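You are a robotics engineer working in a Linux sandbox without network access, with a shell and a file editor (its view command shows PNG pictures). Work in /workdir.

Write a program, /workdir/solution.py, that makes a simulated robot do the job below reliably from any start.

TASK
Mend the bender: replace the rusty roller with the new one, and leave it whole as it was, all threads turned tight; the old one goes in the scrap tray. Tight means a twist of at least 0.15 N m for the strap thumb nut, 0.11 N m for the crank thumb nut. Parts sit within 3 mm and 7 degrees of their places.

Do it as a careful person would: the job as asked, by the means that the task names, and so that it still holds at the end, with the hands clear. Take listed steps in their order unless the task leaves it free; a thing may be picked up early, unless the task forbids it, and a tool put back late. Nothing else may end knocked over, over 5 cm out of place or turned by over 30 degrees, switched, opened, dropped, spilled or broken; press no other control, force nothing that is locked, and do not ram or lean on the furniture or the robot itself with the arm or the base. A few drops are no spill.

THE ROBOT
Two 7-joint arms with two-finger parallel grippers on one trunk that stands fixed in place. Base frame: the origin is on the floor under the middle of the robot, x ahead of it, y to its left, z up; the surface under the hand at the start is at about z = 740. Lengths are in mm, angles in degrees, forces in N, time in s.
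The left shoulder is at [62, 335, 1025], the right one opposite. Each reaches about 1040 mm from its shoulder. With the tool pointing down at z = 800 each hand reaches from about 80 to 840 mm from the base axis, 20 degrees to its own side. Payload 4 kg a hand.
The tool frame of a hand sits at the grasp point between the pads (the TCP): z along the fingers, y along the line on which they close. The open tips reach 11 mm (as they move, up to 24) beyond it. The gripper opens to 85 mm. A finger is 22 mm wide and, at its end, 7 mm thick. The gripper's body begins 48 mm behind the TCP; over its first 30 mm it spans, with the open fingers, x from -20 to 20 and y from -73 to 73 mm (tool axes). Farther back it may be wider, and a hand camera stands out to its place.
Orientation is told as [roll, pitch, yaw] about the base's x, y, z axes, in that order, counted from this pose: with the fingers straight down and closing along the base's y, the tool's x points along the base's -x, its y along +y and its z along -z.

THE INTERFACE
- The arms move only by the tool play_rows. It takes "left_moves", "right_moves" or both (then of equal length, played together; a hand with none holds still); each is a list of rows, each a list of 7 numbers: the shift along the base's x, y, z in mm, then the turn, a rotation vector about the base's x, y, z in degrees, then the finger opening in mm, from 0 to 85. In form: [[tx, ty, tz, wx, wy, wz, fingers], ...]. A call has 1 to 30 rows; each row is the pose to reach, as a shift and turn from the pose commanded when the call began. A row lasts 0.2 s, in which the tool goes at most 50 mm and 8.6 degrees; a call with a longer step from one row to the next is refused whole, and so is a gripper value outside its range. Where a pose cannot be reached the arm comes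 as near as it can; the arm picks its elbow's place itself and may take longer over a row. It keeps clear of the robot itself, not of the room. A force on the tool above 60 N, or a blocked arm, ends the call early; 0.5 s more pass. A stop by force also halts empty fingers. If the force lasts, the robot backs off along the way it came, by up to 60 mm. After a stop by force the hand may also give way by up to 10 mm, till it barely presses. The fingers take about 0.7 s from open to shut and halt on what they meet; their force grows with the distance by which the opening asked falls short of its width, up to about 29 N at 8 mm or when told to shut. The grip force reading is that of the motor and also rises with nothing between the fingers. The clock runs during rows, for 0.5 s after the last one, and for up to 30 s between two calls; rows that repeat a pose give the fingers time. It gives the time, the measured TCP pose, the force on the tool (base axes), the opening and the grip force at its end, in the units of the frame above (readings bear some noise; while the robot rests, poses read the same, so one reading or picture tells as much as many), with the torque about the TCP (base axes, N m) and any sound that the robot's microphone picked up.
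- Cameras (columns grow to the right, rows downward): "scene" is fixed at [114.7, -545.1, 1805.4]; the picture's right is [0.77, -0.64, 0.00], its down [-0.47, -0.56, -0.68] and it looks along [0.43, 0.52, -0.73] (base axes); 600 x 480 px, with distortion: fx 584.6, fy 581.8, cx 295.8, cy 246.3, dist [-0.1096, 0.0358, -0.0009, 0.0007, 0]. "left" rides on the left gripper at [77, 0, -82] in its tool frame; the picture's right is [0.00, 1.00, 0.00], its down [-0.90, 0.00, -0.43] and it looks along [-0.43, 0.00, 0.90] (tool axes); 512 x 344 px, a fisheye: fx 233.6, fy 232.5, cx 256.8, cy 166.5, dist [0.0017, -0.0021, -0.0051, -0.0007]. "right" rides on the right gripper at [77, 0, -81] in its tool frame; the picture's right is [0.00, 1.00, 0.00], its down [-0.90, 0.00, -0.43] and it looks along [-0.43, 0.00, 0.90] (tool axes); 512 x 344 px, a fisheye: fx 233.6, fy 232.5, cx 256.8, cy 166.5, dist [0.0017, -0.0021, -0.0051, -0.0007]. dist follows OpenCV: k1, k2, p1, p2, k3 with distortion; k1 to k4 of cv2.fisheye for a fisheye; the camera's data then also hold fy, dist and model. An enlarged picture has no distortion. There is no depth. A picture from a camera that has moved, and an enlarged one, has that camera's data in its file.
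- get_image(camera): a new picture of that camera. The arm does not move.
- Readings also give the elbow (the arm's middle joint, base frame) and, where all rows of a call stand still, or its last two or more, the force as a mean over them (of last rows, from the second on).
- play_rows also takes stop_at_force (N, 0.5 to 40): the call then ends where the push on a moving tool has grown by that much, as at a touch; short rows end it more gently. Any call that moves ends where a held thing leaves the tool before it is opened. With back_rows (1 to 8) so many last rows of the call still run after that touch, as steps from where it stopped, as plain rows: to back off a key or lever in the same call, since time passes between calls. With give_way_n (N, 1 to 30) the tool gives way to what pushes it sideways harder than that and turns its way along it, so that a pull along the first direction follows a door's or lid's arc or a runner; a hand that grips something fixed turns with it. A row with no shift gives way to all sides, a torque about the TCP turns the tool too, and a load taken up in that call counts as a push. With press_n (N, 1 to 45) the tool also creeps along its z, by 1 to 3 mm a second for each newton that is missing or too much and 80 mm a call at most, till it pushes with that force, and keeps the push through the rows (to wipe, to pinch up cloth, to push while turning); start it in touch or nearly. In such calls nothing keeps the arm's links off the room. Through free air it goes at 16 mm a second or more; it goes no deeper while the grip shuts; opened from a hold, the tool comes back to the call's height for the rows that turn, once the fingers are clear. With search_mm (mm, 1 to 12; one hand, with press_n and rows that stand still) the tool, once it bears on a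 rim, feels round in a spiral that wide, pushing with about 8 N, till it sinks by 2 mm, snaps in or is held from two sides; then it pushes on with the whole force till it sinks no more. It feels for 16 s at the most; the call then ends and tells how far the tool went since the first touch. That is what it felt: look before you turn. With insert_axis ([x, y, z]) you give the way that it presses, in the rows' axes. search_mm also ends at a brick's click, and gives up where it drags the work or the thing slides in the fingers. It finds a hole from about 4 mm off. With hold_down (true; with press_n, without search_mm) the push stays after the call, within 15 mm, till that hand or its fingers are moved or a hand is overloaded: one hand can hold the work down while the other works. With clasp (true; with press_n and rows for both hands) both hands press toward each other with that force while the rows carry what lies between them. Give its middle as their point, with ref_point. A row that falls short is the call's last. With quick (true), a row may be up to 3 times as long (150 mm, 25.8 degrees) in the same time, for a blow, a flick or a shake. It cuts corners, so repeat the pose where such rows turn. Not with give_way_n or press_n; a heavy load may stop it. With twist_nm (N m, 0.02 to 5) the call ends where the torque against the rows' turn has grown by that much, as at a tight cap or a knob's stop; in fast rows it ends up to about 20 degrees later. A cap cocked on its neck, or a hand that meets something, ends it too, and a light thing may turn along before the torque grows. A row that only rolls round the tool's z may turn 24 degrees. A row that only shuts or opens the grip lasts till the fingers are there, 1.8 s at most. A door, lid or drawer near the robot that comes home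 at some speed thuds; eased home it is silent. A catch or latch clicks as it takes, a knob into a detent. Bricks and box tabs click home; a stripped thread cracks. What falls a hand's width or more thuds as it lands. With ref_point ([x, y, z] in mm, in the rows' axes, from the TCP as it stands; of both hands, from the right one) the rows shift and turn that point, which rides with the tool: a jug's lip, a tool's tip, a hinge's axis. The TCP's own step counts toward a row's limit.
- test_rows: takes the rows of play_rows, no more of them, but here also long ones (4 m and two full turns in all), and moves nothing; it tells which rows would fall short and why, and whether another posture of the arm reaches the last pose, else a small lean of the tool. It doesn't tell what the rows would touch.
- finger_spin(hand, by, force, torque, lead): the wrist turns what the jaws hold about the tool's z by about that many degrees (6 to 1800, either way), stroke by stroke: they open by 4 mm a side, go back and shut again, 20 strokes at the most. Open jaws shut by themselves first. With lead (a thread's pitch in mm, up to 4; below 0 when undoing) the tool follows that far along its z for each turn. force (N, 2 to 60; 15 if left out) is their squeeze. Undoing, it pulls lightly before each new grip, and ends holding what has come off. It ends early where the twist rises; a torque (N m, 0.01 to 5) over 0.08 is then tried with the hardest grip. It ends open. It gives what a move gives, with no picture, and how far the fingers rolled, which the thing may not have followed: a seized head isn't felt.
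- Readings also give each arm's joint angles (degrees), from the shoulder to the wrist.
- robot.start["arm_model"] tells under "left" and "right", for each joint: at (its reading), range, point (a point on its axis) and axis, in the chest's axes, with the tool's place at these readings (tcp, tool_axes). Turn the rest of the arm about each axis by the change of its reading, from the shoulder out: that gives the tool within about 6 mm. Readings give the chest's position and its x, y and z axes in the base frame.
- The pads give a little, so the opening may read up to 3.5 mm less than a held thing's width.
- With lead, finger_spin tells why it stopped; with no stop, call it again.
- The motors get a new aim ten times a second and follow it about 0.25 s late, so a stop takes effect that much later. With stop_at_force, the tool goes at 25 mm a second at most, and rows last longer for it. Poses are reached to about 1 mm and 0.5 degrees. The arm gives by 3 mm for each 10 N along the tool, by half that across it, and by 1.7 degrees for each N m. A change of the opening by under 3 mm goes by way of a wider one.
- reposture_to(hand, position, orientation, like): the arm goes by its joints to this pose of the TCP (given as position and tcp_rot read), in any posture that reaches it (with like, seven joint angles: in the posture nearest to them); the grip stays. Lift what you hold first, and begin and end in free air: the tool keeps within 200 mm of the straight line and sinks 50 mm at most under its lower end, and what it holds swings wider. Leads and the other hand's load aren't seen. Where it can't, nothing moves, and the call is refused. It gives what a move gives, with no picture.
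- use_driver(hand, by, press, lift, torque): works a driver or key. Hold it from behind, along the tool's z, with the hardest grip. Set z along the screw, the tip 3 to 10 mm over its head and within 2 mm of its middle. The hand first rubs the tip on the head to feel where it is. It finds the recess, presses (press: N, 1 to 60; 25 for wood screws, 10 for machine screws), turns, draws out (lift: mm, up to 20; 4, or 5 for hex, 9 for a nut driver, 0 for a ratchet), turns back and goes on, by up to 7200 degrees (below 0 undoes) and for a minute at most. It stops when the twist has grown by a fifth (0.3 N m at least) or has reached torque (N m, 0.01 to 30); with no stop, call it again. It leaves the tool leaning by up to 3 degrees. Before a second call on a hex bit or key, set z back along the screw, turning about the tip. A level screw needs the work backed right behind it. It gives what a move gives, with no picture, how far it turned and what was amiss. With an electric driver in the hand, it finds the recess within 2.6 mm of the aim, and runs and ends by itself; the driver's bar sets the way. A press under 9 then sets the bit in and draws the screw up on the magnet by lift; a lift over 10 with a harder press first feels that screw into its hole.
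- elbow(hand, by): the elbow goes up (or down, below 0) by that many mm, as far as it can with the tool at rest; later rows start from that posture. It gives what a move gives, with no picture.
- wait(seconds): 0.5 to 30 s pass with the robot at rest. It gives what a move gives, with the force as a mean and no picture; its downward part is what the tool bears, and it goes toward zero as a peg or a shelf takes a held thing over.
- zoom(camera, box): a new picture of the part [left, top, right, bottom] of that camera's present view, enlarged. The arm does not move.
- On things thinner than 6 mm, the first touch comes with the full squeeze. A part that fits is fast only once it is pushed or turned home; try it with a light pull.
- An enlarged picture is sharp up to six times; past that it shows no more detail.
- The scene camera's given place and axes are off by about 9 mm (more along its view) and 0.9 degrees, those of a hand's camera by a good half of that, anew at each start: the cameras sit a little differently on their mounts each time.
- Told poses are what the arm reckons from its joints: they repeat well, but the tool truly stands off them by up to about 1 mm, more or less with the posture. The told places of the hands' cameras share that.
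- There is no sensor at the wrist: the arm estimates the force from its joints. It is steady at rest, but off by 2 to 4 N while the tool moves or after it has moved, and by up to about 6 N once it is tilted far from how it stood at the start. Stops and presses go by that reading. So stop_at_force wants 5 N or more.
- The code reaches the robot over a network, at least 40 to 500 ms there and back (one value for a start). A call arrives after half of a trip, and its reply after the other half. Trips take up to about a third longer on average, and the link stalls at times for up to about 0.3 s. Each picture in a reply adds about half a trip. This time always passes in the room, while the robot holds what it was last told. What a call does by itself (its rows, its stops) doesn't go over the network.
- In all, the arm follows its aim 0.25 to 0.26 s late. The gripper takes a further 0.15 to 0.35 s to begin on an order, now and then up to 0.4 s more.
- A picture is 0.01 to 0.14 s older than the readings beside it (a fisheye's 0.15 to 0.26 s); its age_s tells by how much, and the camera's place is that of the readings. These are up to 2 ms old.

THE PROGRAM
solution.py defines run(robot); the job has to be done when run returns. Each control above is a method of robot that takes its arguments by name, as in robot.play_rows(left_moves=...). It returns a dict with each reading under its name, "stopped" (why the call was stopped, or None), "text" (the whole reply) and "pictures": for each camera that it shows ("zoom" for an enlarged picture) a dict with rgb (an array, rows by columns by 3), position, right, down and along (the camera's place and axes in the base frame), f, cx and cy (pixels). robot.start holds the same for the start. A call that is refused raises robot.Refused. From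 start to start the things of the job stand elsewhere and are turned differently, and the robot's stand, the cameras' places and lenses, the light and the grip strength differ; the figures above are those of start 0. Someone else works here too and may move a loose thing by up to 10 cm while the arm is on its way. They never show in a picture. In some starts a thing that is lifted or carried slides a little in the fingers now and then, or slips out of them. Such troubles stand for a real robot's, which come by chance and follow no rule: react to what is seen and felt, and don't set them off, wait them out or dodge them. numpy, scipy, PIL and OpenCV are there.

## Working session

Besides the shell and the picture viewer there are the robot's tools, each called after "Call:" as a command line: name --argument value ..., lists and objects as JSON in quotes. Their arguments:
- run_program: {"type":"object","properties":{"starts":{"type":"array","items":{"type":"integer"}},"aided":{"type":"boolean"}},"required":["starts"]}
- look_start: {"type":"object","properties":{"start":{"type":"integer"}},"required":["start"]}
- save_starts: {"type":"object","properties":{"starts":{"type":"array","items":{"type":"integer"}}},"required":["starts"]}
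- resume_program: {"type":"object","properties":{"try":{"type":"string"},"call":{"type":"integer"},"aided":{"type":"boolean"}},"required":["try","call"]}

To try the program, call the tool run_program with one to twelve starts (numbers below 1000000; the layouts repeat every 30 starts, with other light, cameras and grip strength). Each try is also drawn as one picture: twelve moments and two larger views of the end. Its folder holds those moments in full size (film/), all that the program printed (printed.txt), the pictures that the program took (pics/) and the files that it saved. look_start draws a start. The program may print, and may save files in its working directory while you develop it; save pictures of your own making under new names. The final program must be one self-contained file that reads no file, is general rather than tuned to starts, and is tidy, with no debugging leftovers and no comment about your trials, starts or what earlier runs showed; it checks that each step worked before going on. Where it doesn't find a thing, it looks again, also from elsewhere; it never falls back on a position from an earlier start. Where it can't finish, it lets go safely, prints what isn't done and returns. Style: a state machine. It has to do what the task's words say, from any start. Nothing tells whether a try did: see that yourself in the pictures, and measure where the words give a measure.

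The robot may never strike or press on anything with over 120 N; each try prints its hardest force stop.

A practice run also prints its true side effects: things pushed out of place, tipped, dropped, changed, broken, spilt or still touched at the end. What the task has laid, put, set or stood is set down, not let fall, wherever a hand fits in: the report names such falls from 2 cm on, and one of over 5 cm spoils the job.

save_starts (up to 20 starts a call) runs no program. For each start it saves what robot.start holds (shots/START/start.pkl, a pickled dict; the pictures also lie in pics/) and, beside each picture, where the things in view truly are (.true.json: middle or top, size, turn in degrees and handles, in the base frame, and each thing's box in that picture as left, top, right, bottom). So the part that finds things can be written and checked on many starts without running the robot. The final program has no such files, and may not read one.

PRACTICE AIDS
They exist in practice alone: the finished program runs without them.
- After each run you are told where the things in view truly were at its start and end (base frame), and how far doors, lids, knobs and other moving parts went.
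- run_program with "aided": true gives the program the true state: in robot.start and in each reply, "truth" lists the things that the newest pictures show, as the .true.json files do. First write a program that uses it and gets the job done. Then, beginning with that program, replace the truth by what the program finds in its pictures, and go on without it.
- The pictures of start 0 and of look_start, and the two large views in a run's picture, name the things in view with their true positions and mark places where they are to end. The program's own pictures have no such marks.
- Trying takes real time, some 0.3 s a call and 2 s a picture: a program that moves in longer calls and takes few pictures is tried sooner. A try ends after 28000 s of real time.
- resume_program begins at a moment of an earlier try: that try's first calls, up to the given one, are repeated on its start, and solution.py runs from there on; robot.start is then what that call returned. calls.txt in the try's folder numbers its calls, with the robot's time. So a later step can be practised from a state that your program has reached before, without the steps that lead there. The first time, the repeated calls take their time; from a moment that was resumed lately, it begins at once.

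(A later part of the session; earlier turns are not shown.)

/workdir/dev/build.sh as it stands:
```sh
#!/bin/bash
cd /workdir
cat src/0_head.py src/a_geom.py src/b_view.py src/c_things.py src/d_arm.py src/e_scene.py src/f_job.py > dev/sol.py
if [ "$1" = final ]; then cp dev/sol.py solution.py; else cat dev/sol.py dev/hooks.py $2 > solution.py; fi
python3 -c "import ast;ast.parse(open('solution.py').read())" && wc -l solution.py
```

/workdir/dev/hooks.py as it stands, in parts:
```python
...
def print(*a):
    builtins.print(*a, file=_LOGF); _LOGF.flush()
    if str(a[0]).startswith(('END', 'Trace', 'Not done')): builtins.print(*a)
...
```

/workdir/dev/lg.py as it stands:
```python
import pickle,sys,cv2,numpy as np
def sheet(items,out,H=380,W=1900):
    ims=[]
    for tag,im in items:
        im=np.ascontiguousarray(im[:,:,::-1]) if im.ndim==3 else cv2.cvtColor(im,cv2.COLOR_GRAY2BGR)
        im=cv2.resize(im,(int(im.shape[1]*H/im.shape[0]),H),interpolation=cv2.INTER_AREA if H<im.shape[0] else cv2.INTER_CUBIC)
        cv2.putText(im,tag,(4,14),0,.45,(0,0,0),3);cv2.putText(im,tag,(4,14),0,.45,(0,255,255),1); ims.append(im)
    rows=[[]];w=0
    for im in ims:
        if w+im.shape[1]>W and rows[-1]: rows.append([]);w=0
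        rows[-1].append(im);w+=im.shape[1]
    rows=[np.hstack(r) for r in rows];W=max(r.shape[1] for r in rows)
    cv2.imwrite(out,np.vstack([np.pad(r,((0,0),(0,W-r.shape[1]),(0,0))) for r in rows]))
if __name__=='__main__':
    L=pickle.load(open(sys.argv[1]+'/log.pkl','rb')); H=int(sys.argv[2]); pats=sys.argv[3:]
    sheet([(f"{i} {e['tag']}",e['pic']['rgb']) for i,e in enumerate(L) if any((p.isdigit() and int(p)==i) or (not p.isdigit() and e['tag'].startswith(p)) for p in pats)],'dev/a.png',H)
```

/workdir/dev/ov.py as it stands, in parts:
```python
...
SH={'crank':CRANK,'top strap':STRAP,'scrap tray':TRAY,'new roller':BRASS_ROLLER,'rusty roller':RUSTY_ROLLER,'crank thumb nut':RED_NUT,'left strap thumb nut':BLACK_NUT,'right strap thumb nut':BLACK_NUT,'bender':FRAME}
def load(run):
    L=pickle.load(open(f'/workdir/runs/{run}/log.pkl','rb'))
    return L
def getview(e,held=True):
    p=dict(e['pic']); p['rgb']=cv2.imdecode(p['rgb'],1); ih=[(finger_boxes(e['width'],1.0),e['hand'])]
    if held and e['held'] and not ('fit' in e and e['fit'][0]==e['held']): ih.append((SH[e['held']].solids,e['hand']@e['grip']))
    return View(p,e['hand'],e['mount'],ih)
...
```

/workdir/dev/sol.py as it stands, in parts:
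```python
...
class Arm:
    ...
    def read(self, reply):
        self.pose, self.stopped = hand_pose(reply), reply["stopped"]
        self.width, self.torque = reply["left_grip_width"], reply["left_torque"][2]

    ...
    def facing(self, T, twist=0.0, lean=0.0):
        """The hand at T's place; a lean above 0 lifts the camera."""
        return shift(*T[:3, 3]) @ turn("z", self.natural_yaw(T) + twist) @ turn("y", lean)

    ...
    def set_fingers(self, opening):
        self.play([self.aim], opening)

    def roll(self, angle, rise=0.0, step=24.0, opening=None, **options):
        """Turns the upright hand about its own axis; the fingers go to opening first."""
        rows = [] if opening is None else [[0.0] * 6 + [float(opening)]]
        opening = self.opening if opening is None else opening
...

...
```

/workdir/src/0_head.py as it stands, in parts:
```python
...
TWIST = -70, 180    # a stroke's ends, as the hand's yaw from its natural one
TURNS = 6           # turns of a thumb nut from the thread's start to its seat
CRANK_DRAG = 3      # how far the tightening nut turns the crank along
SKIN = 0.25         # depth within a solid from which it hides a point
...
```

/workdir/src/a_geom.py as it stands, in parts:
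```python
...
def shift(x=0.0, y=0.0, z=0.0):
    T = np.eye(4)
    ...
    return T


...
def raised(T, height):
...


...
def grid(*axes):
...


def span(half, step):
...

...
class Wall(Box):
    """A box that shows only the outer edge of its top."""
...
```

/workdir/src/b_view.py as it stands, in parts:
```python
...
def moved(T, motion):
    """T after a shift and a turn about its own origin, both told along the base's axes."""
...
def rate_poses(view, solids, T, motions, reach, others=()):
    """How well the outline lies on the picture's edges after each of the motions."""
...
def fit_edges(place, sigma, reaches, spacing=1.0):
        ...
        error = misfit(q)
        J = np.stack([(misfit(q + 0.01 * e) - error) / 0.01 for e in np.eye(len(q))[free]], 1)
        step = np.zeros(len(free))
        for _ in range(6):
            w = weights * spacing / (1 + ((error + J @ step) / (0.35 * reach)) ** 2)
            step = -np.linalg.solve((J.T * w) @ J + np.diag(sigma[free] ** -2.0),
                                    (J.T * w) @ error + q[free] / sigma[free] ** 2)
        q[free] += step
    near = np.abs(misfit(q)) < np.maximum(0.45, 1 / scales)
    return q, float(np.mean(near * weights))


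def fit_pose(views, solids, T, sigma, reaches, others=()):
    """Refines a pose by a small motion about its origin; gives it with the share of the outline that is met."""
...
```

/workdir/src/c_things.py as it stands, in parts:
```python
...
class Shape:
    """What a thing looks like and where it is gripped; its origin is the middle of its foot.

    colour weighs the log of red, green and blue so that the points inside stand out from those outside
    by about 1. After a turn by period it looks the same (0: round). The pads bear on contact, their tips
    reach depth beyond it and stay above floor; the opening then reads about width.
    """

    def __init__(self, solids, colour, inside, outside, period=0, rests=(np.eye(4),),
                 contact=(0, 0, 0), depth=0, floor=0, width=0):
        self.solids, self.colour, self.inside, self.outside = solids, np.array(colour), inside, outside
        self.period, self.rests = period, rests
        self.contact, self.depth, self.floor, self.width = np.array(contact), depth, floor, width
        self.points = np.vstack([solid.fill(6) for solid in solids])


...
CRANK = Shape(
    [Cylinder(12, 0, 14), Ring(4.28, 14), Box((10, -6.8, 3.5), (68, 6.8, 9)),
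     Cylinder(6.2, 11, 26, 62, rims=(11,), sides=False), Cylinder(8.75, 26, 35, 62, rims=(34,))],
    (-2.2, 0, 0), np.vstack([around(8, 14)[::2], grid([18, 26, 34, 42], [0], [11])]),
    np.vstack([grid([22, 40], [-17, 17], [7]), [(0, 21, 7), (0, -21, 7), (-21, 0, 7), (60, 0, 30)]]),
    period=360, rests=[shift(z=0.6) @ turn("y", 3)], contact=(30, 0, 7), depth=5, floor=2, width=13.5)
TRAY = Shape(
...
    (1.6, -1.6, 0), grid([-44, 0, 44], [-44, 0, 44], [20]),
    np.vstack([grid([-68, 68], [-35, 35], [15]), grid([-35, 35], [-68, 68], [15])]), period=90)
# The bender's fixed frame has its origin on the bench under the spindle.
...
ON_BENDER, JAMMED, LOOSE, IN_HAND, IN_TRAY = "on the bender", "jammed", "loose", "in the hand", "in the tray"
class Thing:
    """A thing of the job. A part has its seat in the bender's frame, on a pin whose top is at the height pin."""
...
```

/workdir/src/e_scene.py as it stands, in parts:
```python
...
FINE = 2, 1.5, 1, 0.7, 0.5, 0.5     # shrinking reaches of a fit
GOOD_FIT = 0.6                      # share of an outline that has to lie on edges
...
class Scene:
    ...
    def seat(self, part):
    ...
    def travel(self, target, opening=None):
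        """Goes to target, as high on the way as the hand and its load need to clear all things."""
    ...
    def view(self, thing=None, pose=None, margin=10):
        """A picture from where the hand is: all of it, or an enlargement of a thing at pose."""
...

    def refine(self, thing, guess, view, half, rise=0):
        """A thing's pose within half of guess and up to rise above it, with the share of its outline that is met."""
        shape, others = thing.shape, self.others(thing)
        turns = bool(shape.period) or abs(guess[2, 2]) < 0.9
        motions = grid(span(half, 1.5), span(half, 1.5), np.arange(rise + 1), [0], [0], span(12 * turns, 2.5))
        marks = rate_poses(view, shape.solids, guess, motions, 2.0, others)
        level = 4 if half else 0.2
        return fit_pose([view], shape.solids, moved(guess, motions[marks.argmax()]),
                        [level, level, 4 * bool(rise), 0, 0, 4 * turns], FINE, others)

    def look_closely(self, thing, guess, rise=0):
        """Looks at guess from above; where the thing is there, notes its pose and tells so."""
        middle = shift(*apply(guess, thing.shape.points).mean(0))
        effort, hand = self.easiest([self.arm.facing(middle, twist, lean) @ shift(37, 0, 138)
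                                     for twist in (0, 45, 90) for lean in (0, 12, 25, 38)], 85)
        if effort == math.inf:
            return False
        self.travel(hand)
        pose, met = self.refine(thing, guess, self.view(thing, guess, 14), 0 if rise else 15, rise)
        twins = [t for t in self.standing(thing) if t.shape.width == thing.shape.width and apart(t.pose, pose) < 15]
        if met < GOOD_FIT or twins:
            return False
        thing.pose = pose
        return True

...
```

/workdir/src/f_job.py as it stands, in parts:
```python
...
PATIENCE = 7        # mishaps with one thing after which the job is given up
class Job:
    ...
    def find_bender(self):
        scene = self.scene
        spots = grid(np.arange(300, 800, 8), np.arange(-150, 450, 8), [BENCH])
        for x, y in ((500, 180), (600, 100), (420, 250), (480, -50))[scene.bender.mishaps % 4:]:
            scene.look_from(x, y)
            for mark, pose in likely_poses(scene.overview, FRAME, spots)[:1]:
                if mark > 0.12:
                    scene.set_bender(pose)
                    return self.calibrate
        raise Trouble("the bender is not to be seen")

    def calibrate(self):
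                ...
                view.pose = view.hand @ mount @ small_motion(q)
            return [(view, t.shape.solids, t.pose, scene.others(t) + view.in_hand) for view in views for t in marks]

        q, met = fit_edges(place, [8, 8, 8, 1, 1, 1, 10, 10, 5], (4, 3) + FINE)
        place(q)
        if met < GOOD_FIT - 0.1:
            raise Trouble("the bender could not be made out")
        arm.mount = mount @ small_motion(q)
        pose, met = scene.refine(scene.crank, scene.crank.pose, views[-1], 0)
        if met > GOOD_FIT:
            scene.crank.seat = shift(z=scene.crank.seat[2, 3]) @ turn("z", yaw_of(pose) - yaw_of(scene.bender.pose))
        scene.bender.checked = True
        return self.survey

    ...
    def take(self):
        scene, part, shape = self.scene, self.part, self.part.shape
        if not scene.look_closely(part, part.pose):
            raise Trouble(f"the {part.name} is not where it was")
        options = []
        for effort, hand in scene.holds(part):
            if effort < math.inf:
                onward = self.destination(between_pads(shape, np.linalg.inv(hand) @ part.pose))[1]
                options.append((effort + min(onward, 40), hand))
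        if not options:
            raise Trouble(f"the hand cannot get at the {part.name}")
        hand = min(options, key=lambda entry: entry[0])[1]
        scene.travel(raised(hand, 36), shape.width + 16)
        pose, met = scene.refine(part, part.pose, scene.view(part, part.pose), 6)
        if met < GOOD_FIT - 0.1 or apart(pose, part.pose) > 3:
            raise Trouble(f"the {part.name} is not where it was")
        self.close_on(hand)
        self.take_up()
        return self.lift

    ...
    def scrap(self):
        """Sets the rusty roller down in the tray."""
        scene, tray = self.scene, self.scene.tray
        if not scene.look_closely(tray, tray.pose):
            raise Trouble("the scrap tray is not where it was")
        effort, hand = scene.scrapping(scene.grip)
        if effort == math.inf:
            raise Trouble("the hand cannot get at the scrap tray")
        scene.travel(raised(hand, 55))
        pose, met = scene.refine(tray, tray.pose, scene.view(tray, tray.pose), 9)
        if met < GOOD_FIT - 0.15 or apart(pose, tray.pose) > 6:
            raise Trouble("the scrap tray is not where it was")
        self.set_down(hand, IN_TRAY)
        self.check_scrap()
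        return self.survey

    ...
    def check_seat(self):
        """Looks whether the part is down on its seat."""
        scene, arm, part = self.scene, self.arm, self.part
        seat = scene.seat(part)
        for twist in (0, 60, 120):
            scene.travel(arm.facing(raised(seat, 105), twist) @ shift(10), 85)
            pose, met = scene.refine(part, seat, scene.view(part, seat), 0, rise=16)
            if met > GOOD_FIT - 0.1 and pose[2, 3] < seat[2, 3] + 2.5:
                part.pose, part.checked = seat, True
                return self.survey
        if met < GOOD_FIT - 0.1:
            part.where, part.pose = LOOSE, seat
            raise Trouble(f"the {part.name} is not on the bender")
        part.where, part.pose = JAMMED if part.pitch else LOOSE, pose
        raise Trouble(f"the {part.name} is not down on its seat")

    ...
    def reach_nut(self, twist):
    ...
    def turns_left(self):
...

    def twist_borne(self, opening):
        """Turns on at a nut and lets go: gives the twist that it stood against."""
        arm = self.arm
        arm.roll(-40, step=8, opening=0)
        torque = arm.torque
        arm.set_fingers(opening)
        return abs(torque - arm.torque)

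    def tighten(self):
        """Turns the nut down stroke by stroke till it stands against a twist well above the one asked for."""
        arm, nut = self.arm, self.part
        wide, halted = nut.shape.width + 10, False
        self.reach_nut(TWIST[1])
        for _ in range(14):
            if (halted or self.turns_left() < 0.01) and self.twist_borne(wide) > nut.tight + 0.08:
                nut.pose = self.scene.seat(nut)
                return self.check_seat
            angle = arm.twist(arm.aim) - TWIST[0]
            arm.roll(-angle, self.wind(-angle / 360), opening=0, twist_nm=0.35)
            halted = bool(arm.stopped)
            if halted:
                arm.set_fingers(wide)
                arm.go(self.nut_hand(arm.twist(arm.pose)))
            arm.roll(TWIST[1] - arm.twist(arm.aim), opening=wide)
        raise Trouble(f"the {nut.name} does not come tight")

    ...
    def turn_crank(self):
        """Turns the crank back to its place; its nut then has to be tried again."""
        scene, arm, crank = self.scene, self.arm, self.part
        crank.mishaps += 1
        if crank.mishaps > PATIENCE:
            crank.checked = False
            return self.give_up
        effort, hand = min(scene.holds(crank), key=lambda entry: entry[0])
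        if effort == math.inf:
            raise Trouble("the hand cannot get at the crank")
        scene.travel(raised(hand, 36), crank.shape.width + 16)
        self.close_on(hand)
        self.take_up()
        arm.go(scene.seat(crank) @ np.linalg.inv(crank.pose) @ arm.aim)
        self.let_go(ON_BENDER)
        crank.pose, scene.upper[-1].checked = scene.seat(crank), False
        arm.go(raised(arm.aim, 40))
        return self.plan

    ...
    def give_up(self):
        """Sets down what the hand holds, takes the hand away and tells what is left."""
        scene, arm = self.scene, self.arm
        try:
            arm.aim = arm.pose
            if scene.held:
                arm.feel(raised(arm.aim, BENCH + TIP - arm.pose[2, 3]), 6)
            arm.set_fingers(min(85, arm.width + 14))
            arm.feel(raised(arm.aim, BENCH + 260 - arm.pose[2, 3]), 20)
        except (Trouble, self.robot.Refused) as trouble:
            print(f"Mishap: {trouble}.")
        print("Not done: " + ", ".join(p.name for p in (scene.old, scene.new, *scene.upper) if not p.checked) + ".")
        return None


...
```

```bash
cd /workdir; f(){ grep -v 'as much as was asked' runs/014_start$1/log.txt | cut -c1-150; }; f 24 | sed -n '/take rusty/,$p' | grep -v 'survey\|lift\| take '; for s in 2 6 11 15 21; do echo "== $s"; f $s | grep -A1 'slipped\|Mishap: the [^s]\|!' | head -12; done; grep -h pull runs/014*/log.txt | awk '{print $2,$4,$5}' | sort | uniq -c | sort -k2,2 -k3,3n | awk '{printf "%s/%s/%s ",$2,$3,$4}'
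```

```text
    see#19 rusty roller met 0.86 at [645.0,208.6,772.0] yaw 0.3 tilt 0 err [-0.9,-1.4,-0.7] tilt 0
    see#20 rusty roller met 0.88 at [645.2,209.2,772.0] yaw 0.3 tilt 0 err [-0.7,-0.8,-0.7] tilt 0
515s c181 scrap rusty roller
    see#21 scrap tray met 0.66 at [722.6,36.6,740.0] yaw 32.6 tilt 0 err [-0.4,-0.4,-0.2] dyaw 0.6 tilt 0
    see#22 scrap tray met 0.63 at [722.8,36.1,740.0] yaw 32.7 tilt 0 err [-0.2,-0.9,-0.2] dyaw 0.7 tilt 0
    see#23 rusty roller met 0.83 at [709.6,43.2,744.0] yaw 125.7 tilt 0 err [-0.4,-0.7,-0.7] tilt 0
    see#24 scrap tray met 0.71 at [723.0,36.8,740.0] yaw 32.6 tilt 0 err [-0.0,-0.2,-0.2] dyaw 0.6 tilt 0
    see#26 new roller met 0.98 at [818.5,196.7,740.0] yaw 0.0 tilt 0 err [-1.3,-1.3,-0.7] tilt 0
    see#27 new roller met 0.91 at [819.6,196.4,740.0] yaw 0.0 tilt 0 err [-0.3,-1.6,-0.7] tilt 0
556s c207 put_on new roller
    hand#28 new roller ok True slid [-0.8,0.2,0.0,0.0,-0.1,0.0] yaw 168 err [-1.6,-1.0,-0.9] tilt 0
    push True off [0.2,0.3,-0.0] F [2.9, -1.5, 1.8]
571s c215 check_seat new roller
    see#29 new roller met 0.92 at [645.2,209.5,771.5] yaw 0.3 tilt 0 err [-0.7,-0.5,-1.2] tilt 0
    see#31 top strap met 0.99 at [495.2,224.0,740.0] yaw 90.1 tilt 0 err [-0.8,-1.0,0.1] dyaw 0.1 tilt 0
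    see#32 top strap met 0.95 at [495.1,224.5,740.0] yaw 90.0 tilt 0 err [-0.9,-0.5,0.1] dyaw -0.0 tilt 0
598s c232 put_on top strap
    hand#33 top strap ok True slid [-1.2,0.0,0.6,0.0,-0.0,0.1] yaw -90 err [-1.0,0.1,0.7] dyaw 0.2 tilt 0
    push False off [0.5,-0.1,30.2] F [2.3, -1.7, 0.0]
      ! 241 play_rows the left tool went since the first touch: [0.6, 2.0, -29.9]; stopped in row 2 (left hand): it sank and bears again, or is held f
    spiral [0.5,2.4,-30.1]
    push True off [1.1,2.3,0.1] F [1.3, -1.3, 0.3]
620s c243 check_seat top strap
    see#34 top strap met 0.55 at [645.1,209.3,791.2] yaw 90.2 tilt 0 err [-1.9,-1.7,-2.7] dyaw 0.2 tilt 0
    see#36 right strap thumb nut met 0.95 at [659.8,448.7,740.0] yaw -169.1 tilt 0 err [-1.4,-1.4,0.5] tilt 0
    see#37 right strap thumb nut met 0.90 at [660.4,448.1,740.0] yaw -169.1 tilt 0 err [-0.8,-1.9,0.5] tilt 0
645s c260 put_on right strap thumb nut
    hand#38 right strap thumb nut ok True slid [0.1,0.1,-0.5,-0.0,0.5,0.0] yaw -17 err [-0.1,-0.4,-0.7] tilt 1
    push True off [0.4,0.5,-0.8] F [1.9, -0.1, 2.7]
658s c267 start_thread right strap thumb nut
    pull False rise/F 0.0 -6.0
670s c272 tighten right strap thumb nut
    twist 0.09 left 0.00
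    twist 0.01 left 0.00
    twist 0.26 left 0.00
797s c312 check_seat right strap thumb nut
    see#39 right strap thumb nut met 0.67 at [645.3,151.3,802.9] yaw 0.3 tilt 0 err [-0.5,-0.7,1.4] tilt 0
    see#41 left strap thumb nut met 0.96 at [510.3,74.0,740.0] yaw 149.8 tilt 0 err [-0.9,0.1,0.5] tilt 0
    see#42 left strap thumb nut met 0.96 at [510.4,73.9,740.0] yaw 149.8 tilt 0 err [-0.7,0.0,0.5] tilt 0
824s c328 put_on left strap thumb nut
    hand#43 left strap thumb nut ok True slid [0.8,0.1,-1.0,-0.0,0.4,0.0] yaw -7 err [0.1,-0.5,-1.4] tilt 1
    push True off [1.4,0.4,-1.2] F [3.1, 1.1, 0.5]
838s c336 start_thread left strap thumb nut
    pull False rise/F 0.0 -5.6
852s c341 tighten left strap thumb nut
    twist 0.05 left 0.00
    twist 0.17 left 0.00
    twist 0.22 left 0.00
    twist 0.18 left 0.00
    twist 0.01 left 0.00
    twist 0.19 left 0.00
Mishap: the left strap thumb nut does not come tight.
1019s c403 get_clear left strap thumb nut
1038s c410 tighten left strap thumb nut
    twist 0.21 left 0.00
    twist 0.39 left 0.00
1070s c425 check_seat left strap thumb nut
    see#45 left strap thumb nut met 0.95 at [644.8,267.2,800.8] yaw 0.3 tilt 0 err [-1.0,-0.8,-0.7] tilt 0
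    see#47 crank met 0.82 at [630.4,374.1,740.6] yaw -179.7 tilt 3 err [-1.1,-0.1,0.0] dyaw 0.3 tilt 3
    see#48 crank met 0.04 at [626.8,368.3,740.6] yaw -171.8 tilt 3 err [-60.4,-85.0,0.0] dyaw 7.2 tilt 3
Mishap: the crank is not where it was.
1086s c435 get_clear crank
    search crank
    see#50 crank met 0.02 at [641.3,359.0,740.6] yaw -167.7 tilt 3 err [-45.5,-96.5,0.0] dyaw 11.3 tilt 3
    likely#51 [(0.67, '[687.0,446.0,741.0]', 3), (0.25, '[791.0,-173.0,741.0]', 3), (0.0, '[423.0,527.0,741.0]', 3)]
    see#52 crank met 0.78 at [686.6,448.7,740.6] yaw -178.5 tilt 3 err [-0.9,-1.1,0.0] dyaw 0.5 tilt 3
    see#53 crank met 0.77 at [686.5,448.8,740.6] yaw -178.4 tilt 3 err [-1.0,-1.1,0.0] dyaw 0.6 tilt 3
    see#54 crank met 0.83 at [687.1,448.5,740.6] yaw -178.5 tilt 3 err [-0.4,-1.4,0.0] dyaw 0.5 tilt 3
1127s c460 put_on crank
    hand#55 crank ok True slid [-0.3,-0.0,-0.2,-0.0,-0.4,0.2] yaw -176 err [-0.8,-0.7,0.2] dyaw 0.7 tilt 0
    push True off [0.3,-0.2,-0.1] F [-0.1, -1.8, 1.9]
1140s c468 check_seat crank
    see#56 crank met 0.70 at [645.0,209.1,826.0] yaw -175.3 tilt 0 err [-0.4,-1.3,4.0] dyaw 0.7 tilt 4
    see#58 crank thumb nut met 0.93 at [584.3,43.7,740.0] yaw 150.9 tilt 0 err [-1.9,-1.3,0.5] tilt 0
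    see#59 crank thumb nut met 0.96 at [584.6,44.1,740.0] yaw 150.9 tilt 0 err [-1.6,-0.8,0.5] tilt 0
1161s c484 put_on crank thumb nut
    hand#60 crank thumb nut ok True slid [0.8,0.0,-0.8,0.0,0.4,-0.0] yaw -12 err [0.4,-0.9,-1.5] tilt 2
    push True off [1.1,0.2,-0.8] F [0.4, -2.6, 0.9]
1176s c492 start_thread crank thumb nut
    pull False rise/F 0.0 -10.2
1188s c497 tighten crank thumb nut
    peek left 5.33 [('bender c', -176.0, 4, 842.0), ('crank th', 115.0, 0, 852.0)]
    peek left 1.17 [('bender c', -176.0, 4, 842.0), ('crank th', 53.0, 0, 847.0)]
    peek left 0.47 [('bender c', -178.0, 3, 843.0), ('crank th', 164.0, 0, 846.0)]
    twist 0.39 left 0.00
    peek after test [('bender c', 179.0, 1, 844.0), ('crank th', -7.0, 0, 846.0)]
1292s c529 check_seat crank thumb nut
    see#61 crank thumb nut met 0.97 at [645.1,209.2,838.0] yaw 0.3 tilt 0 err [-0.8,-0.8,-0.5] tilt 0
1305s c536 check_crank crank
    see#63 crank met 0.82 at [645.0,209.1,825.6] yaw 179.5 tilt 0 err [-0.5,-0.7,1.6] dyaw 0.5 tilt 1
1307s c538 inspect crank
    see#64 rusty roller met 0.85 at [709.4,42.8,744.0] yaw 125.7 tilt 0 err [-0.7,-1.1,-0.7] tilt 0
    see#65 scrap tray met 0.68 at [722.2,35.9,740.0] yaw 32.5 tilt 0 err [-0.8,-1.1,-0.2] dyaw 0.5 tilt 0
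The bender is mended.
END t 1319.8 calls 546 mishaps 2 elbow (459.0, 'c100') cpu 36
== 2
Mishap: the rusty roller is not in the tray.
653s c268 get_clear rusty roller
== 6
== 11
== 15
== 21
False/0.0/-10.2 False/0.0/-5.6 False/0.0/-6.0 True/5.1/-0.7 True/5.2/-0.9 True/5.2/-1.5 True/5.4/-0.1 True/5.4/-1.6 True/5.5/-0.3 True/5.5/-0.6 True/5.6/-2.5 True/5.7/0.3 True/5.8/-0.6 True/5.9/0.7 True/6.0/-0.1 True/6.0/-0.5 True/6.0/0.1 True/6.1/-1.6 True/6.1/0.1 True/6.3/-0.7 True/6.3/0.3 True/6.6/0.6 True/6.7/-1.7 
```

```bash
cd /workdir; f(){ grep -v 'as much as was asked' runs/014_start$1/log.txt | cut -c1-150; }; f 2 | sed -n '/take rusty/,$p' | grep -v 'survey\|lift\| take ' | head -32;  f 2 | tail -8; echo; f 6 | tail -14; echo; sed -n '341,352p;395,402p' runs/014_start24/calls.txt | cut -c1-250
```

```text
    see#48 rusty roller met 0.91 at [595.3,110.5,772.0] yaw 0.1 tilt 0 err [-0.6,0.5,-0.7] tilt 0
    see#49 rusty roller met 0.92 at [595.3,110.3,772.0] yaw 0.1 tilt 0 err [-0.6,0.3,-0.7] tilt 0
635s c256 scrap rusty roller
    see#50 scrap tray met 0.66 at [632.7,-141.0,740.0] yaw 11.3 tilt 0 err [-1.3,1.0,-0.2] dyaw 0.3 tilt 0
    see#51 scrap tray met 0.64 at [633.3,-141.0,740.0] yaw 11.4 tilt 0 err [-0.7,1.0,-0.2] dyaw 0.4 tilt 0
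    see#52 rusty roller met 0.88 at [633.0,-141.6,744.0] yaw 140.5 tilt 0 err [-0.1,0.5,-0.7] tilt 0
    see#53 scrap tray met 0.50 at [633.6,-140.9,740.0] yaw 11.3 tilt 0 err [-0.4,1.1,-0.2] dyaw 0.3 tilt 0
Mishap: the rusty roller is not in the tray.
653s c268 get_clear rusty roller
    search rusty roller
    see#55 rusty roller met 0.89 at [632.7,-141.6,744.0] yaw 140.5 tilt 0 err [-0.4,0.5,-0.7] tilt 0
    see#56 rusty roller met 0.88 at [632.5,-141.4,744.0] yaw 140.5 tilt 0 err [-0.5,0.6,-0.7] tilt 0
    see#57 rusty roller met 0.94 at [632.9,-141.7,744.0] yaw 140.5 tilt 0 err [-0.1,0.4,-0.7] tilt 0
681s c286 scrap rusty roller
    see#58 scrap tray met 0.49 at [633.2,-141.2,740.0] yaw 11.3 tilt 0 err [-0.8,0.8,-0.2] dyaw 0.3 tilt 0
Mishap: the scrap tray is not where it was.
683s c288 get_clear rusty roller
687s c289 park rusty roller
    see#60 rusty roller met 0.92 at [460.2,-99.7,740.0] yaw 132.9 tilt 0 err [-0.8,0.4,-0.7] tilt 0
    see#61 rusty roller met 0.94 at [460.1,-99.7,740.0] yaw 132.9 tilt 0 err [-1.0,0.4,-0.7] tilt 0
719s c308 scrap rusty roller
    see#62 scrap tray met 0.51 at [634.3,-141.1,740.0] yaw 11.5 tilt 0 err [0.3,0.9,-0.2] dyaw 0.5 tilt 0
Mishap: the scrap tray is not where it was.
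721s c310 get_clear rusty roller
725s c311 park rusty roller
    see#64 rusty roller met 0.92 at [594.8,-39.1,740.0] yaw 145.2 tilt 0 err [-0.3,1.0,-0.7] tilt 0
    see#65 rusty roller met 0.95 at [594.8,-39.3,740.0] yaw 145.2 tilt 0 err [-0.3,0.8,-0.7] tilt 0
755s c330 scrap rusty roller
    see#66 scrap tray met 0.50 at [632.9,-141.3,740.0] yaw 11.3 tilt 0 err [-1.1,0.7,-0.2] dyaw 0.3 tilt 0
Mishap: the scrap tray is not where it was.
757s c332 get_clear rusty roller
760s c333 park rusty roller
    see#89 rusty roller met 0.95 at [595.7,-39.5,740.0] yaw 145.2 tilt 0 err [-0.4,0.6,-0.7] tilt 0
969s c461 lift rusty roller
971s c462 scrap rusty roller
    see#90 scrap tray met 0.49 at [633.3,-141.4,740.0] yaw 11.3 tilt 0 err [-0.7,0.6,-0.2] dyaw 0.3 tilt 0
Mishap: the scrap tray is not where it was.
973s c464 give_up rusty roller
Not done: rusty roller, new roller, top strap, right strap thumb nut, left strap thumb nut, crank, crank thumb nut.
END t 988.3 calls 468 mishaps 11 elbow (415.2, 'c177') cpu 54

Mishap: the scrap tray is not where it was.
804s c418 get_clear rusty roller
807s c419 park rusty roller
816s c424 survey rusty roller
821s c428 take rusty roller
    see#78 rusty roller met 0.87 at [625.7,365.7,740.0] yaw -177.0 tilt 0 err [-0.4,0.7,-0.7] tilt 0
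    see#79 rusty roller met 0.88 at [626.1,365.3,740.0] yaw -177.0 tilt 0 err [-0.0,0.3,-0.7] tilt 0
831s c437 lift rusty roller
833s c438 scrap rusty roller
    see#80 scrap tray met 0.48 at [653.8,-129.9,740.0] yaw 73.6 tilt 0 err [-0.2,0.1,-0.2] dyaw 0.6 tilt 0
Mishap: the scrap tray is not where it was.
838s c440 give_up rusty roller
Not done: rusty roller, new roller, top strap, right strap thumb nut, left strap thumb nut, crank, crank thumb nut.
END t 851.3 calls 444 mishaps 11 elbow (404.2, 'c153') cpu 64

341 851.8 s play_rows
342 853.4 s play_rows
343 858.3 s play_rows
344 861.4 s play_rows
345 862.4 s play_rows
346 863.5 s play_rows
347 864.6 s play_rows
348 866.2 s play_rows
349 868.0 s play_rows
350 872.9 s play_rows
351 878.0 s play_rows
352 883.2 s play_rows
395 1004.3 s play_rows
396 1005.6 s play_rows
397 1007.7 s play_rows
398 1010.3 s play_rows
399 1011.8 s play_rows
400 1014.0 s play_rows
401 1015.3 s play_rows
402 1016.5 s play_rows
```

```bash
cd /workdir/dev; python3 ov.py 014_start24 400 33 34 39 45 22
```

```text
(no output)
```

View /workdir/dev/a.png

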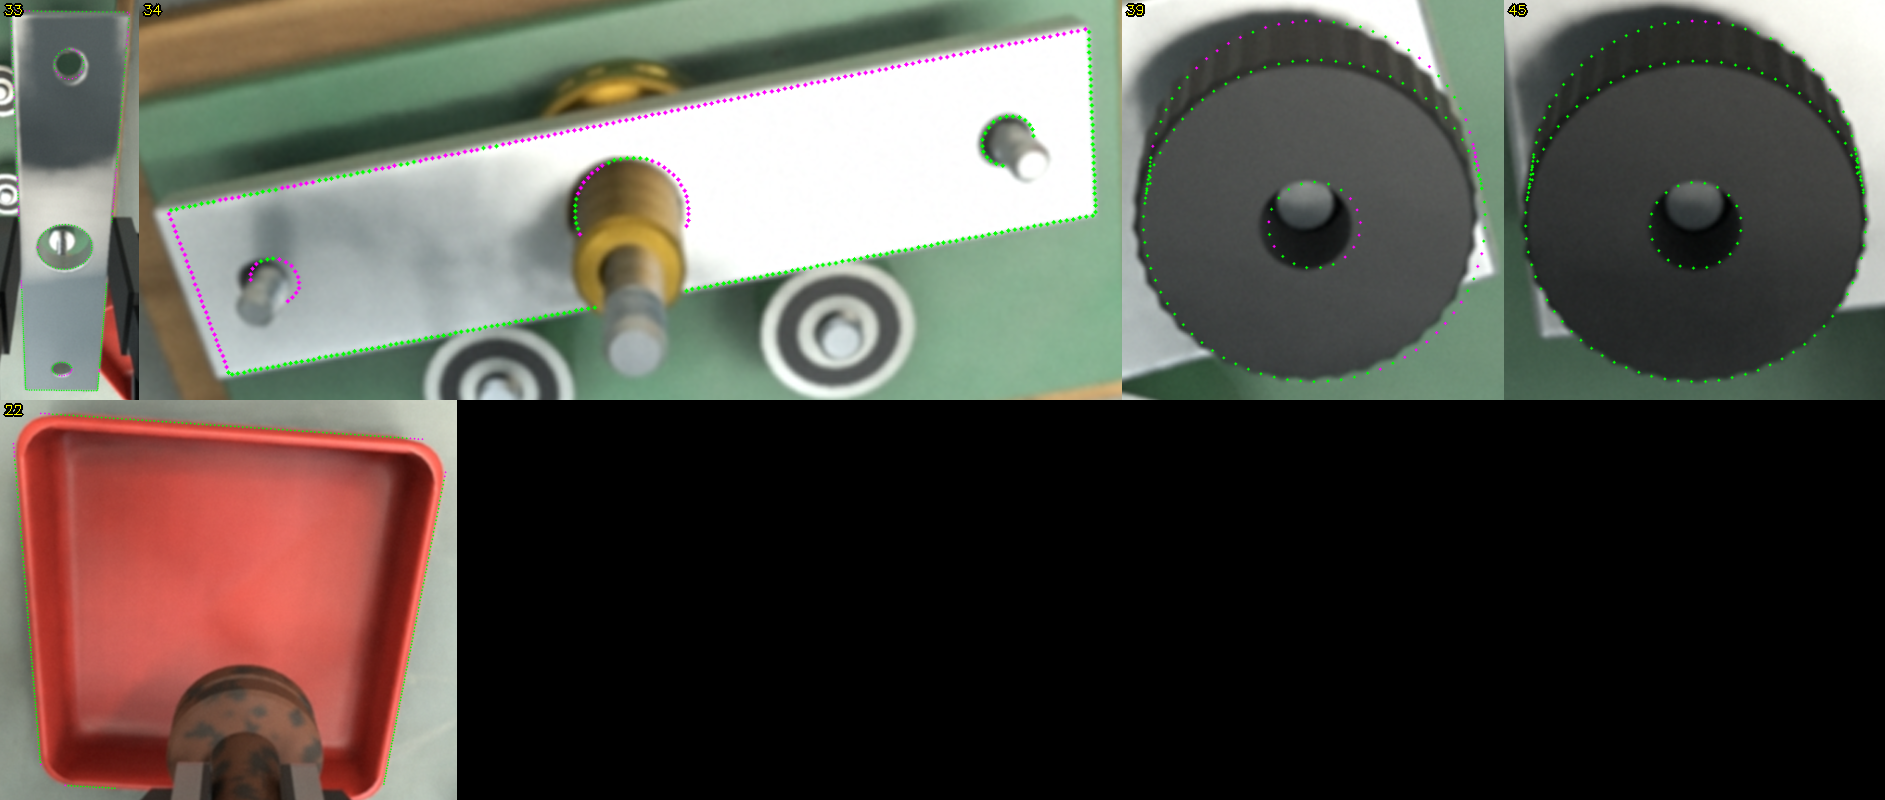

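```bash
cd /workdir; cat > dev/x1.py <<'EOF'
def run(robot):
    P = builtins.print
    def go(rows, **k):
        o = robot.play_rows(left_moves=rows, **k); return o
    o = robot.start; P('start', o['left_position'], o['left_tcp_rot'], o['left_grip_width'], o['left_joint angles'], o['left_torque'])
    o = go([[0]*6+[0]]); P('shut', o['left_grip_width'], o['left_grip_force'], o['left_torque'], o['left_ft_force'])
    out = []
    for i in range(24):
        o = go([[0,0,0,0,0,-3,0]]); out.append((o['left_torque'][2], o['left_grip_width']))
    P('steps', out)
    o = go([[0]*6+[34]]); P('open', o['left_torque'], o['left_ft_force'])
    for tw in (0.15, 0.2, 0.25, 0.3, 0.4):
        go([[0]*6+[0]]); y0 = robot.wait(seconds=0.5)['left_tcp_rot'][2]
        o = go([[0,0,0,0,0,-2*k,0] for k in range(1, 16)], twist_nm=tw); t = o['left_torque'][2]
        o2 = go([[0]*6+[34]])
        P('tw', tw, bool(o['stopped']), round(o['left_tcp_rot'][2] - y0, 1), t, o2['left_torque'][2])
    for tw in (0.05, 0.1, 0.15):
        go([[0,0,0,0,0,20*k,34] for k in range(1, 3)])
        o = go([[0,0,0,0,0,-2*k,34] for k in range(1, 16)], twist_nm=tw); P('air', tw, bool(o['stopped']), o['left_torque'][2])
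    go([[0,0,0,0,0,20*k,34] for k in range(1, 4)])
    for tq in (0.2, 0.3):
        o = robot.finger_spin(hand='left', by=90, force=60, torque=tq, lead=1.0)
        P('spin', [l for l in o['text'].split('\n') if l and not l.startswith(('left', 'right', 'chest', 't:', 'stops so'))], o['left_tcp_rot'], o['left_position'], o['t'])
EOF
dev/build.sh dev dev/x1.py
```

```text
1464 solution.py
```

Call:
resume_program --try "014_start24" --call 403

```text
start 24: the program ran to its end; ended at 1122 s after 55 calls; force stops 0; side effects: none; picture: runs/015_start24/film.png
truly, at the start (base frame, mm): guide roller middle [614.0, 240.0, 780.0], turned -90.0 degrees; guide roller middle [614.0, 180.0, 780.0], turned -90.0 degrees; new roller middle [820.0, 198.0, 766.0], turned 112.0 degrees; top strap middle [646.0, 210.0, 798.0], turned -90.0 degrees; bender crank middle [616.0, 210.0, 843.0], turned 180.0 degrees; strap thumb nut middle [646.0, 268.0, 809.0], turned -90.0 degrees; strap thumb nut middle [646.0, 152.0, 809.0], turned -90.0 degrees; crank thumb nut middle [646.0, 210.0, 846.0], turned -90.0 degrees; rusty roller middle [646.0, 210.0, 798.0], turned -90.0 degrees; tray top [723.0, 37.0, 744.0], turned -58.0 degrees; scrap tray middle [723.0, 37.0, 755.0], turned -58.0 degrees; ukulele neck block middle [788.0, -190.0, 766.0], turned -90.0 degrees
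truly, at the end (base frame, mm): guide roller middle [614.0, 240.0, 780.0], turned -90.0 degrees; guide roller middle [614.0, 180.0, 780.0], turned -90.0 degrees; new roller middle [646.0, 210.0, 798.0], turned 100.0 degrees; top strap middle [647.0, 211.0, 798.0], turned -90.0 degrees; bender crank middle [601.0, 374.0, 759.0], turned -180.0 degrees; strap thumb nut middle [646.0, 268.0, 809.0], turned -89.0 degrees; strap thumb nut middle [646.0, 152.0, 809.0], turned -95.0 degrees; crank thumb nut middle [586.0, 45.0, 747.0], turned 156.0 degrees; rusty roller middle [710.0, 44.0, 770.0], turned -121.0 degrees; tray top [723.0, 37.0, 744.0], turned -58.0 degrees; scrap tray middle [723.0, 37.0, 755.0], turned -58.0 degrees; leaflet middle [969.0, 234.0, 873.0], turned -89.0 degrees
start [644.1, 267.7, 828.7] [-0.1, 0.2, -6.5] 33.3 [36.0, 65.9, 72.2, 73.3, -61.6, 81.6, -142.2] [0.5, 0.4, -0.07]
shut 24.5 42.3 [0.7, 0.25, -0.15] [3.0, -3.5, -0.9]
steps [(-0.11, 24.1), (-0.2, 23.5), (0.23, 23.1), (0.39, 23.1), (0.59, 23.5), (0.54, 24.1), (0.35, 24.5), (0.47, 24.5), (0.42, 24.8), (0.22, 24.8), (0.26, 24.8), (0.19, 24.8), (0.14, 24.8), (0.14, 24.8), (0.21, 24.5), (-0.02, 24.5), (0.05, 24.1), (-0.05, 23.5), (0.23, 23.1), (0.42, 23.1), (0.53, 23.5), (0.52, 24.1), (0.35, 24.5), (0.37, 24.5)]
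open [0.12, 0.36, -0.1] [1.9, -0.5, -0.6]
tw 0.15 True -0.5 -0.17 -0.09
tw 0.2 True -0.5 -0.3 0.02
tw 0.25 True -1.1 -0.21 -0.14
tw 0.3 True -0.9 -0.13 -0.08
tw 0.4 True -1.0 -0.15 -0.01
air 0.05 False 0.0
air 0.1 False -0.16
air 0.15 False -0.1
spin ['fingers rolled: 0.0', 'strokes: 2', 'stopped: the twist at the wrist rose to the torque asked for'] [0.0, 0.0, 11.4] [645.8, 267.7, 827.7] 1108.8
spin ['fingers rolled: 0.0', 'strokes: 2', 'stopped: the twist at the wrist rose to the torque asked for'] [0.0, 0.0, 11.5] [645.7, 267.7, 827.0] 1122.3
```

```bash
cd /workdir; cat > dev/ed.py <<'EOF'
def sub(path, a, b):
    path='/workdir/'+path; s=open(path).read(); assert s.count(a)==1, (path,s.count(a),a); open(path,'w').write(s.replace(a,b))
def between(path, a, b, new):
    path='/workdir/'+path; s=open(path).read(); i=s.index(a); j=s.index(b,i); open(path,'w').write(s[:i]+new+s[j:])
EOF
python3 - <<'EOF'
exec(open('dev/ed.py').read())
sub('src/c_things.py','''    [Wall((-48, y - 1.5, 0), (48, y + 1.5, 29.5)) for y in (-53.4, 53.4)]
    + [Wall((x - 1.5, -48, 0), (x + 1.5, 48, 29.5)) for x in (-53.4, 53.4)],''','''    [Wall((-46, y, 0), (46, y + 3, 28.5)) for y in (-55, 52)] + [Wall((x, -46, 0), (x + 3, 46, 28.5)) for x in (-55, 52)],''')
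sub('src/c_things.py','grid([-35, 35], [-68, 68], [15])]), period=90)','grid([-35, 35], [-68, 68], [15])]), period=90, slack=1.2)')
sub('src/c_things.py','''    reach depth beyond it and stay above floor; the opening then reads about width.
''','''    reach depth beyond it and stay above floor; the opening then reads about width. Its edges show within
    slack of the solids' ones.
''')
sub('src/c_things.py','floor=0, width=0):','floor=0, width=0, slack=0.5):')
sub('src/c_things.py','self.period, self.rests = period, rests','self.period, self.rests, self.slack = period, rests, slack')
sub('src/b_view.py','np.maximum(0.45, 1 / scales)','np.maximum(0.9 * reaches[-1], 1 / scales)')
between('src/e_scene.py','    def refine(','    def look_closely','''    def refine(self, thing, guess, view, half, rise=0):
        """A thing's pose within half of guess and up to rise above it, with the share of its outline that is met."""
        shape, others = thing.shape, self.others(thing)
        turns = bool(shape.period) or abs(guess[2, 2]) < 0.9
        motions = grid(span(half, 1.5), span(half, 1.5), np.arange(rise + 1), [0], [0], span(12 * turns, 2.5))
        marks = rate_poses(view, shape.solids, guess, motions, 2.0, others)
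        start = moved(guess, motions[marks.argmax()])
        return fit_pose([view], shape.solids, start, [half / 3, half / 3, 4 * bool(rise), 0, 0, 4 * turns],
                        np.maximum(FINE, shape.slack), others)

''')
sub('src/e_scene.py','0 if rise else 15, rise)','1.5 if rise else 15, rise)')
sub('src/f_job.py','views[-1], 0)','views[-1], 1.5)')
sub('src/f_job.py','scene.view(part, seat), 0, rise=16)','scene.view(part, seat), 1.5, rise=16)')
sub('src/0_head.py','CRANK_DRAG = 3 ','CRANK_DRAG = 5 ')
between('src/f_job.py','    def twist_borne','    def tighten','''    def twist_borne(self, enough, opening):
        """Turns on at a nut in small steps, over one of its flats at most: gives the twist that it stood against."""
        arm = self.arm
        slack, peak = arm.torque, -math.inf
        arm.set_fingers(0)
        for _ in range(13):
            arm.roll(-4)
            peak = max(peak, arm.torque)
            if peak > slack + enough + 0.1:
                break
        arm.set_fingers(opening)
        return peak - max(slack, arm.torque)

''')
sub('src/f_job.py','''        wide, halted = nut.shape.width + 10, False
        self.reach_nut(TWIST[1])
        for _ in range(14):
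            if (halted or self.turns_left() < 0.01) and self.twist_borne(wide) > nut.tight + 0.08:
''','''        wide, enough, halted = nut.shape.width + 10, nut.tight + 0.15 / (1 + nut.mishaps), False
        self.reach_nut(TWIST[1])
        arm.set_fingers(wide)
        for _ in range(14):
            if (halted or self.turns_left() < 0.01) and self.twist_borne(enough, wide) > enough:
''')
sub('src/f_job.py','''        scene = self.scene
        if scene.old.where == ON_BENDER:
            self.part = next(''','''        scene = self.scene
        if any(thing.mishaps >= PATIENCE for thing in scene.things):
            return self.give_up
        if scene.old.where == ON_BENDER:
            self.part = next(''')
sub('src/f_job.py','''        crank.mishaps += 1
        if crank.mishaps > PATIENCE:
            crank.checked = False
            return self.give_up
''','''        crank.mishaps += 1
''')
sub('src/f_job.py','''        print("Not done: " + ", ".join(p.name for p in (scene.old, scene.new, *scene.upper) if not p.checked) + ".")''',
'''        left = [p.name for p in (scene.old, scene.new, *scene.upper) if not p.checked or p.mishaps >= PATIENCE]
        print(f"Not done: {', '.join(left)}.")''')
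EOF
dev/build.sh; cd dev; python3 - <<'EOF'
exec(open('ov.py').read().split("if __name__")[0])
import glob
class S(Scene):
    def __init__(s,e): s.e=e
    def others(s,but=None): return others(s.e,but.name)
r=[];w=[]
for s in (0,2,3,6,7,11,13,15,18,21,24,26):
    L=load(f'014_start{s}'); es=[e for e in L if 'fit' in e and e['fit'][0]=='scrap tray']
    for e in es[:1]+[e for e in es if e['held']][:2]:
        t=Thing('scrap tray',TRAY); v=getview(e)
        r.append(S(e).refine(t,e['fit'][1],v,15)[1]); w.append(S(e).refine(t,e['fit'][2]@shift(-35,0),v,15)[1])
print(np.sort(np.round(r,2)),np.sort(np.round(w,2)))
for run in ('014_start24','013_start9'):
  for i,e in enumerate(load(run)):
    if e['state']=='check_seat' and 'fit' in e:
        n=e['fit'][0]; p,m=S(e).refine(Thing(n,SH[n]),e['fit'][1],getview(e),1.5,16); print(i,n,round(m,2),np.round(p[:3,3]-e['fit'][1][:3,3],1))
EOF
```

```text
1447 solution.py
[0.61 0.75 0.97 0.98 0.98 0.98 0.98 0.98 0.98 0.98 0.98 0.98 0.98 0.99
 0.99 0.99 0.99 0.99 0.99 0.99 0.99 0.99 0.99 0.99] [0.31 0.32 0.32 0.4  0.4  0.42 0.42 0.42 0.42 0.43 0.44 0.44 0.44 0.44
 0.44 0.46 0.47 0.47 0.47 0.49 0.49 0.51 0.51 0.53]
29 new roller 0.9 [0.6 0.3 1. ]
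34 top strap 0.97 [1.3 0.9 0.3]
39 right strap thumb nut 0.9 [1.2 0.4 3.1]
45 left strap thumb nut 0.94 [1.2 0.  1.4]
56 crank 0.69 [ 1.2 -0.3  3.3]
61 crank thumb nut 0.97 [0.3 0.1 0.4]
32 new roller 0.94 [ 0.2 -0.3  0.2]
37 top strap 0.96 [-0.4 -0.2 -0.3]
42 right strap thumb nut 0.9 [-0.  -0.3  0.6]
47 left strap thumb nut 0.93 [ 0.  -0.2  0.3]
54 crank 0.6 [ 0.  -0.1  1. ]
59 crank thumb nut 0.96 [ 1.2 -0.9  3.9]
```

```bash
cd /workdir; python3 - <<'EOF'
exec(open('dev/ed.py').read())
sub('src/e_scene.py','def refine(self, thing, guess, view, half, rise=0):','def refine(self, thing, guess, views, half, rise=0):')
sub('src/e_scene.py','marks = rate_poses(view, shape.solids, guess, motions, 2.0, others)\n        start','marks = sum(rate_poses(view, shape.solids, guess, motions, 2.0, others) for view in views)\n        start')
sub('src/e_scene.py','fit_pose([view], shape.solids, start, [half / 3, half / 3, 4 * bool(rise), 0, 0, 4 * turns],','fit_pose(views, shape.solids, start, [half / 3, half / 3, 4 * bool(rise), droop, droop, 4 * turns],')
sub('src/e_scene.py','''        turns = bool(shape.period) or abs(guess[2, 2]) < 0.9
''','''        turns, droop = bool(shape.period) or abs(guess[2, 2]) < 0.9, 2 * (shape is CRANK and len(views) > 1)
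''')
sub('src/e_scene.py','self.refine(thing, guess, self.view(thing, guess, 14), 1.5','self.refine(thing, guess, [self.view(thing, guess, 14)], 1.5')
sub('src/f_job.py','views[-1], 1.5)','views[-1:], 1.5)')
sub('src/f_job.py','part.pose, scene.view(part, part.pose), 6)','part.pose, [scene.view(part, part.pose)], 6)')
sub('src/f_job.py','tray.pose, scene.view(tray, tray.pose), 9)\n        if met < GOOD_FIT - 0.15 or','tray.pose, [scene.view(tray, tray.pose)], 9)\n        if met < GOOD_FIT - 0.1 or')
between('src/f_job.py','''        seat = scene.seat(part)
        for twist in (0, 60, 120):''','''                part.pose, part.checked''','''        seat, views = scene.seat(part), []
        for twist in (0, 150, 75):
            scene.travel(arm.facing(raised(seat, 105), twist) @ shift(10), 85)
            views.append(scene.view(part, seat))
            pose, met = scene.refine(part, seat, views, 1.5, rise=16)
            if met > GOOD_FIT - 0.1 and pose[2, 3] < seat[2, 3] + 1.5 + 0.5 * len(views):
''')
EOF
dev/build.sh
```

```text
1448 solution.py
```

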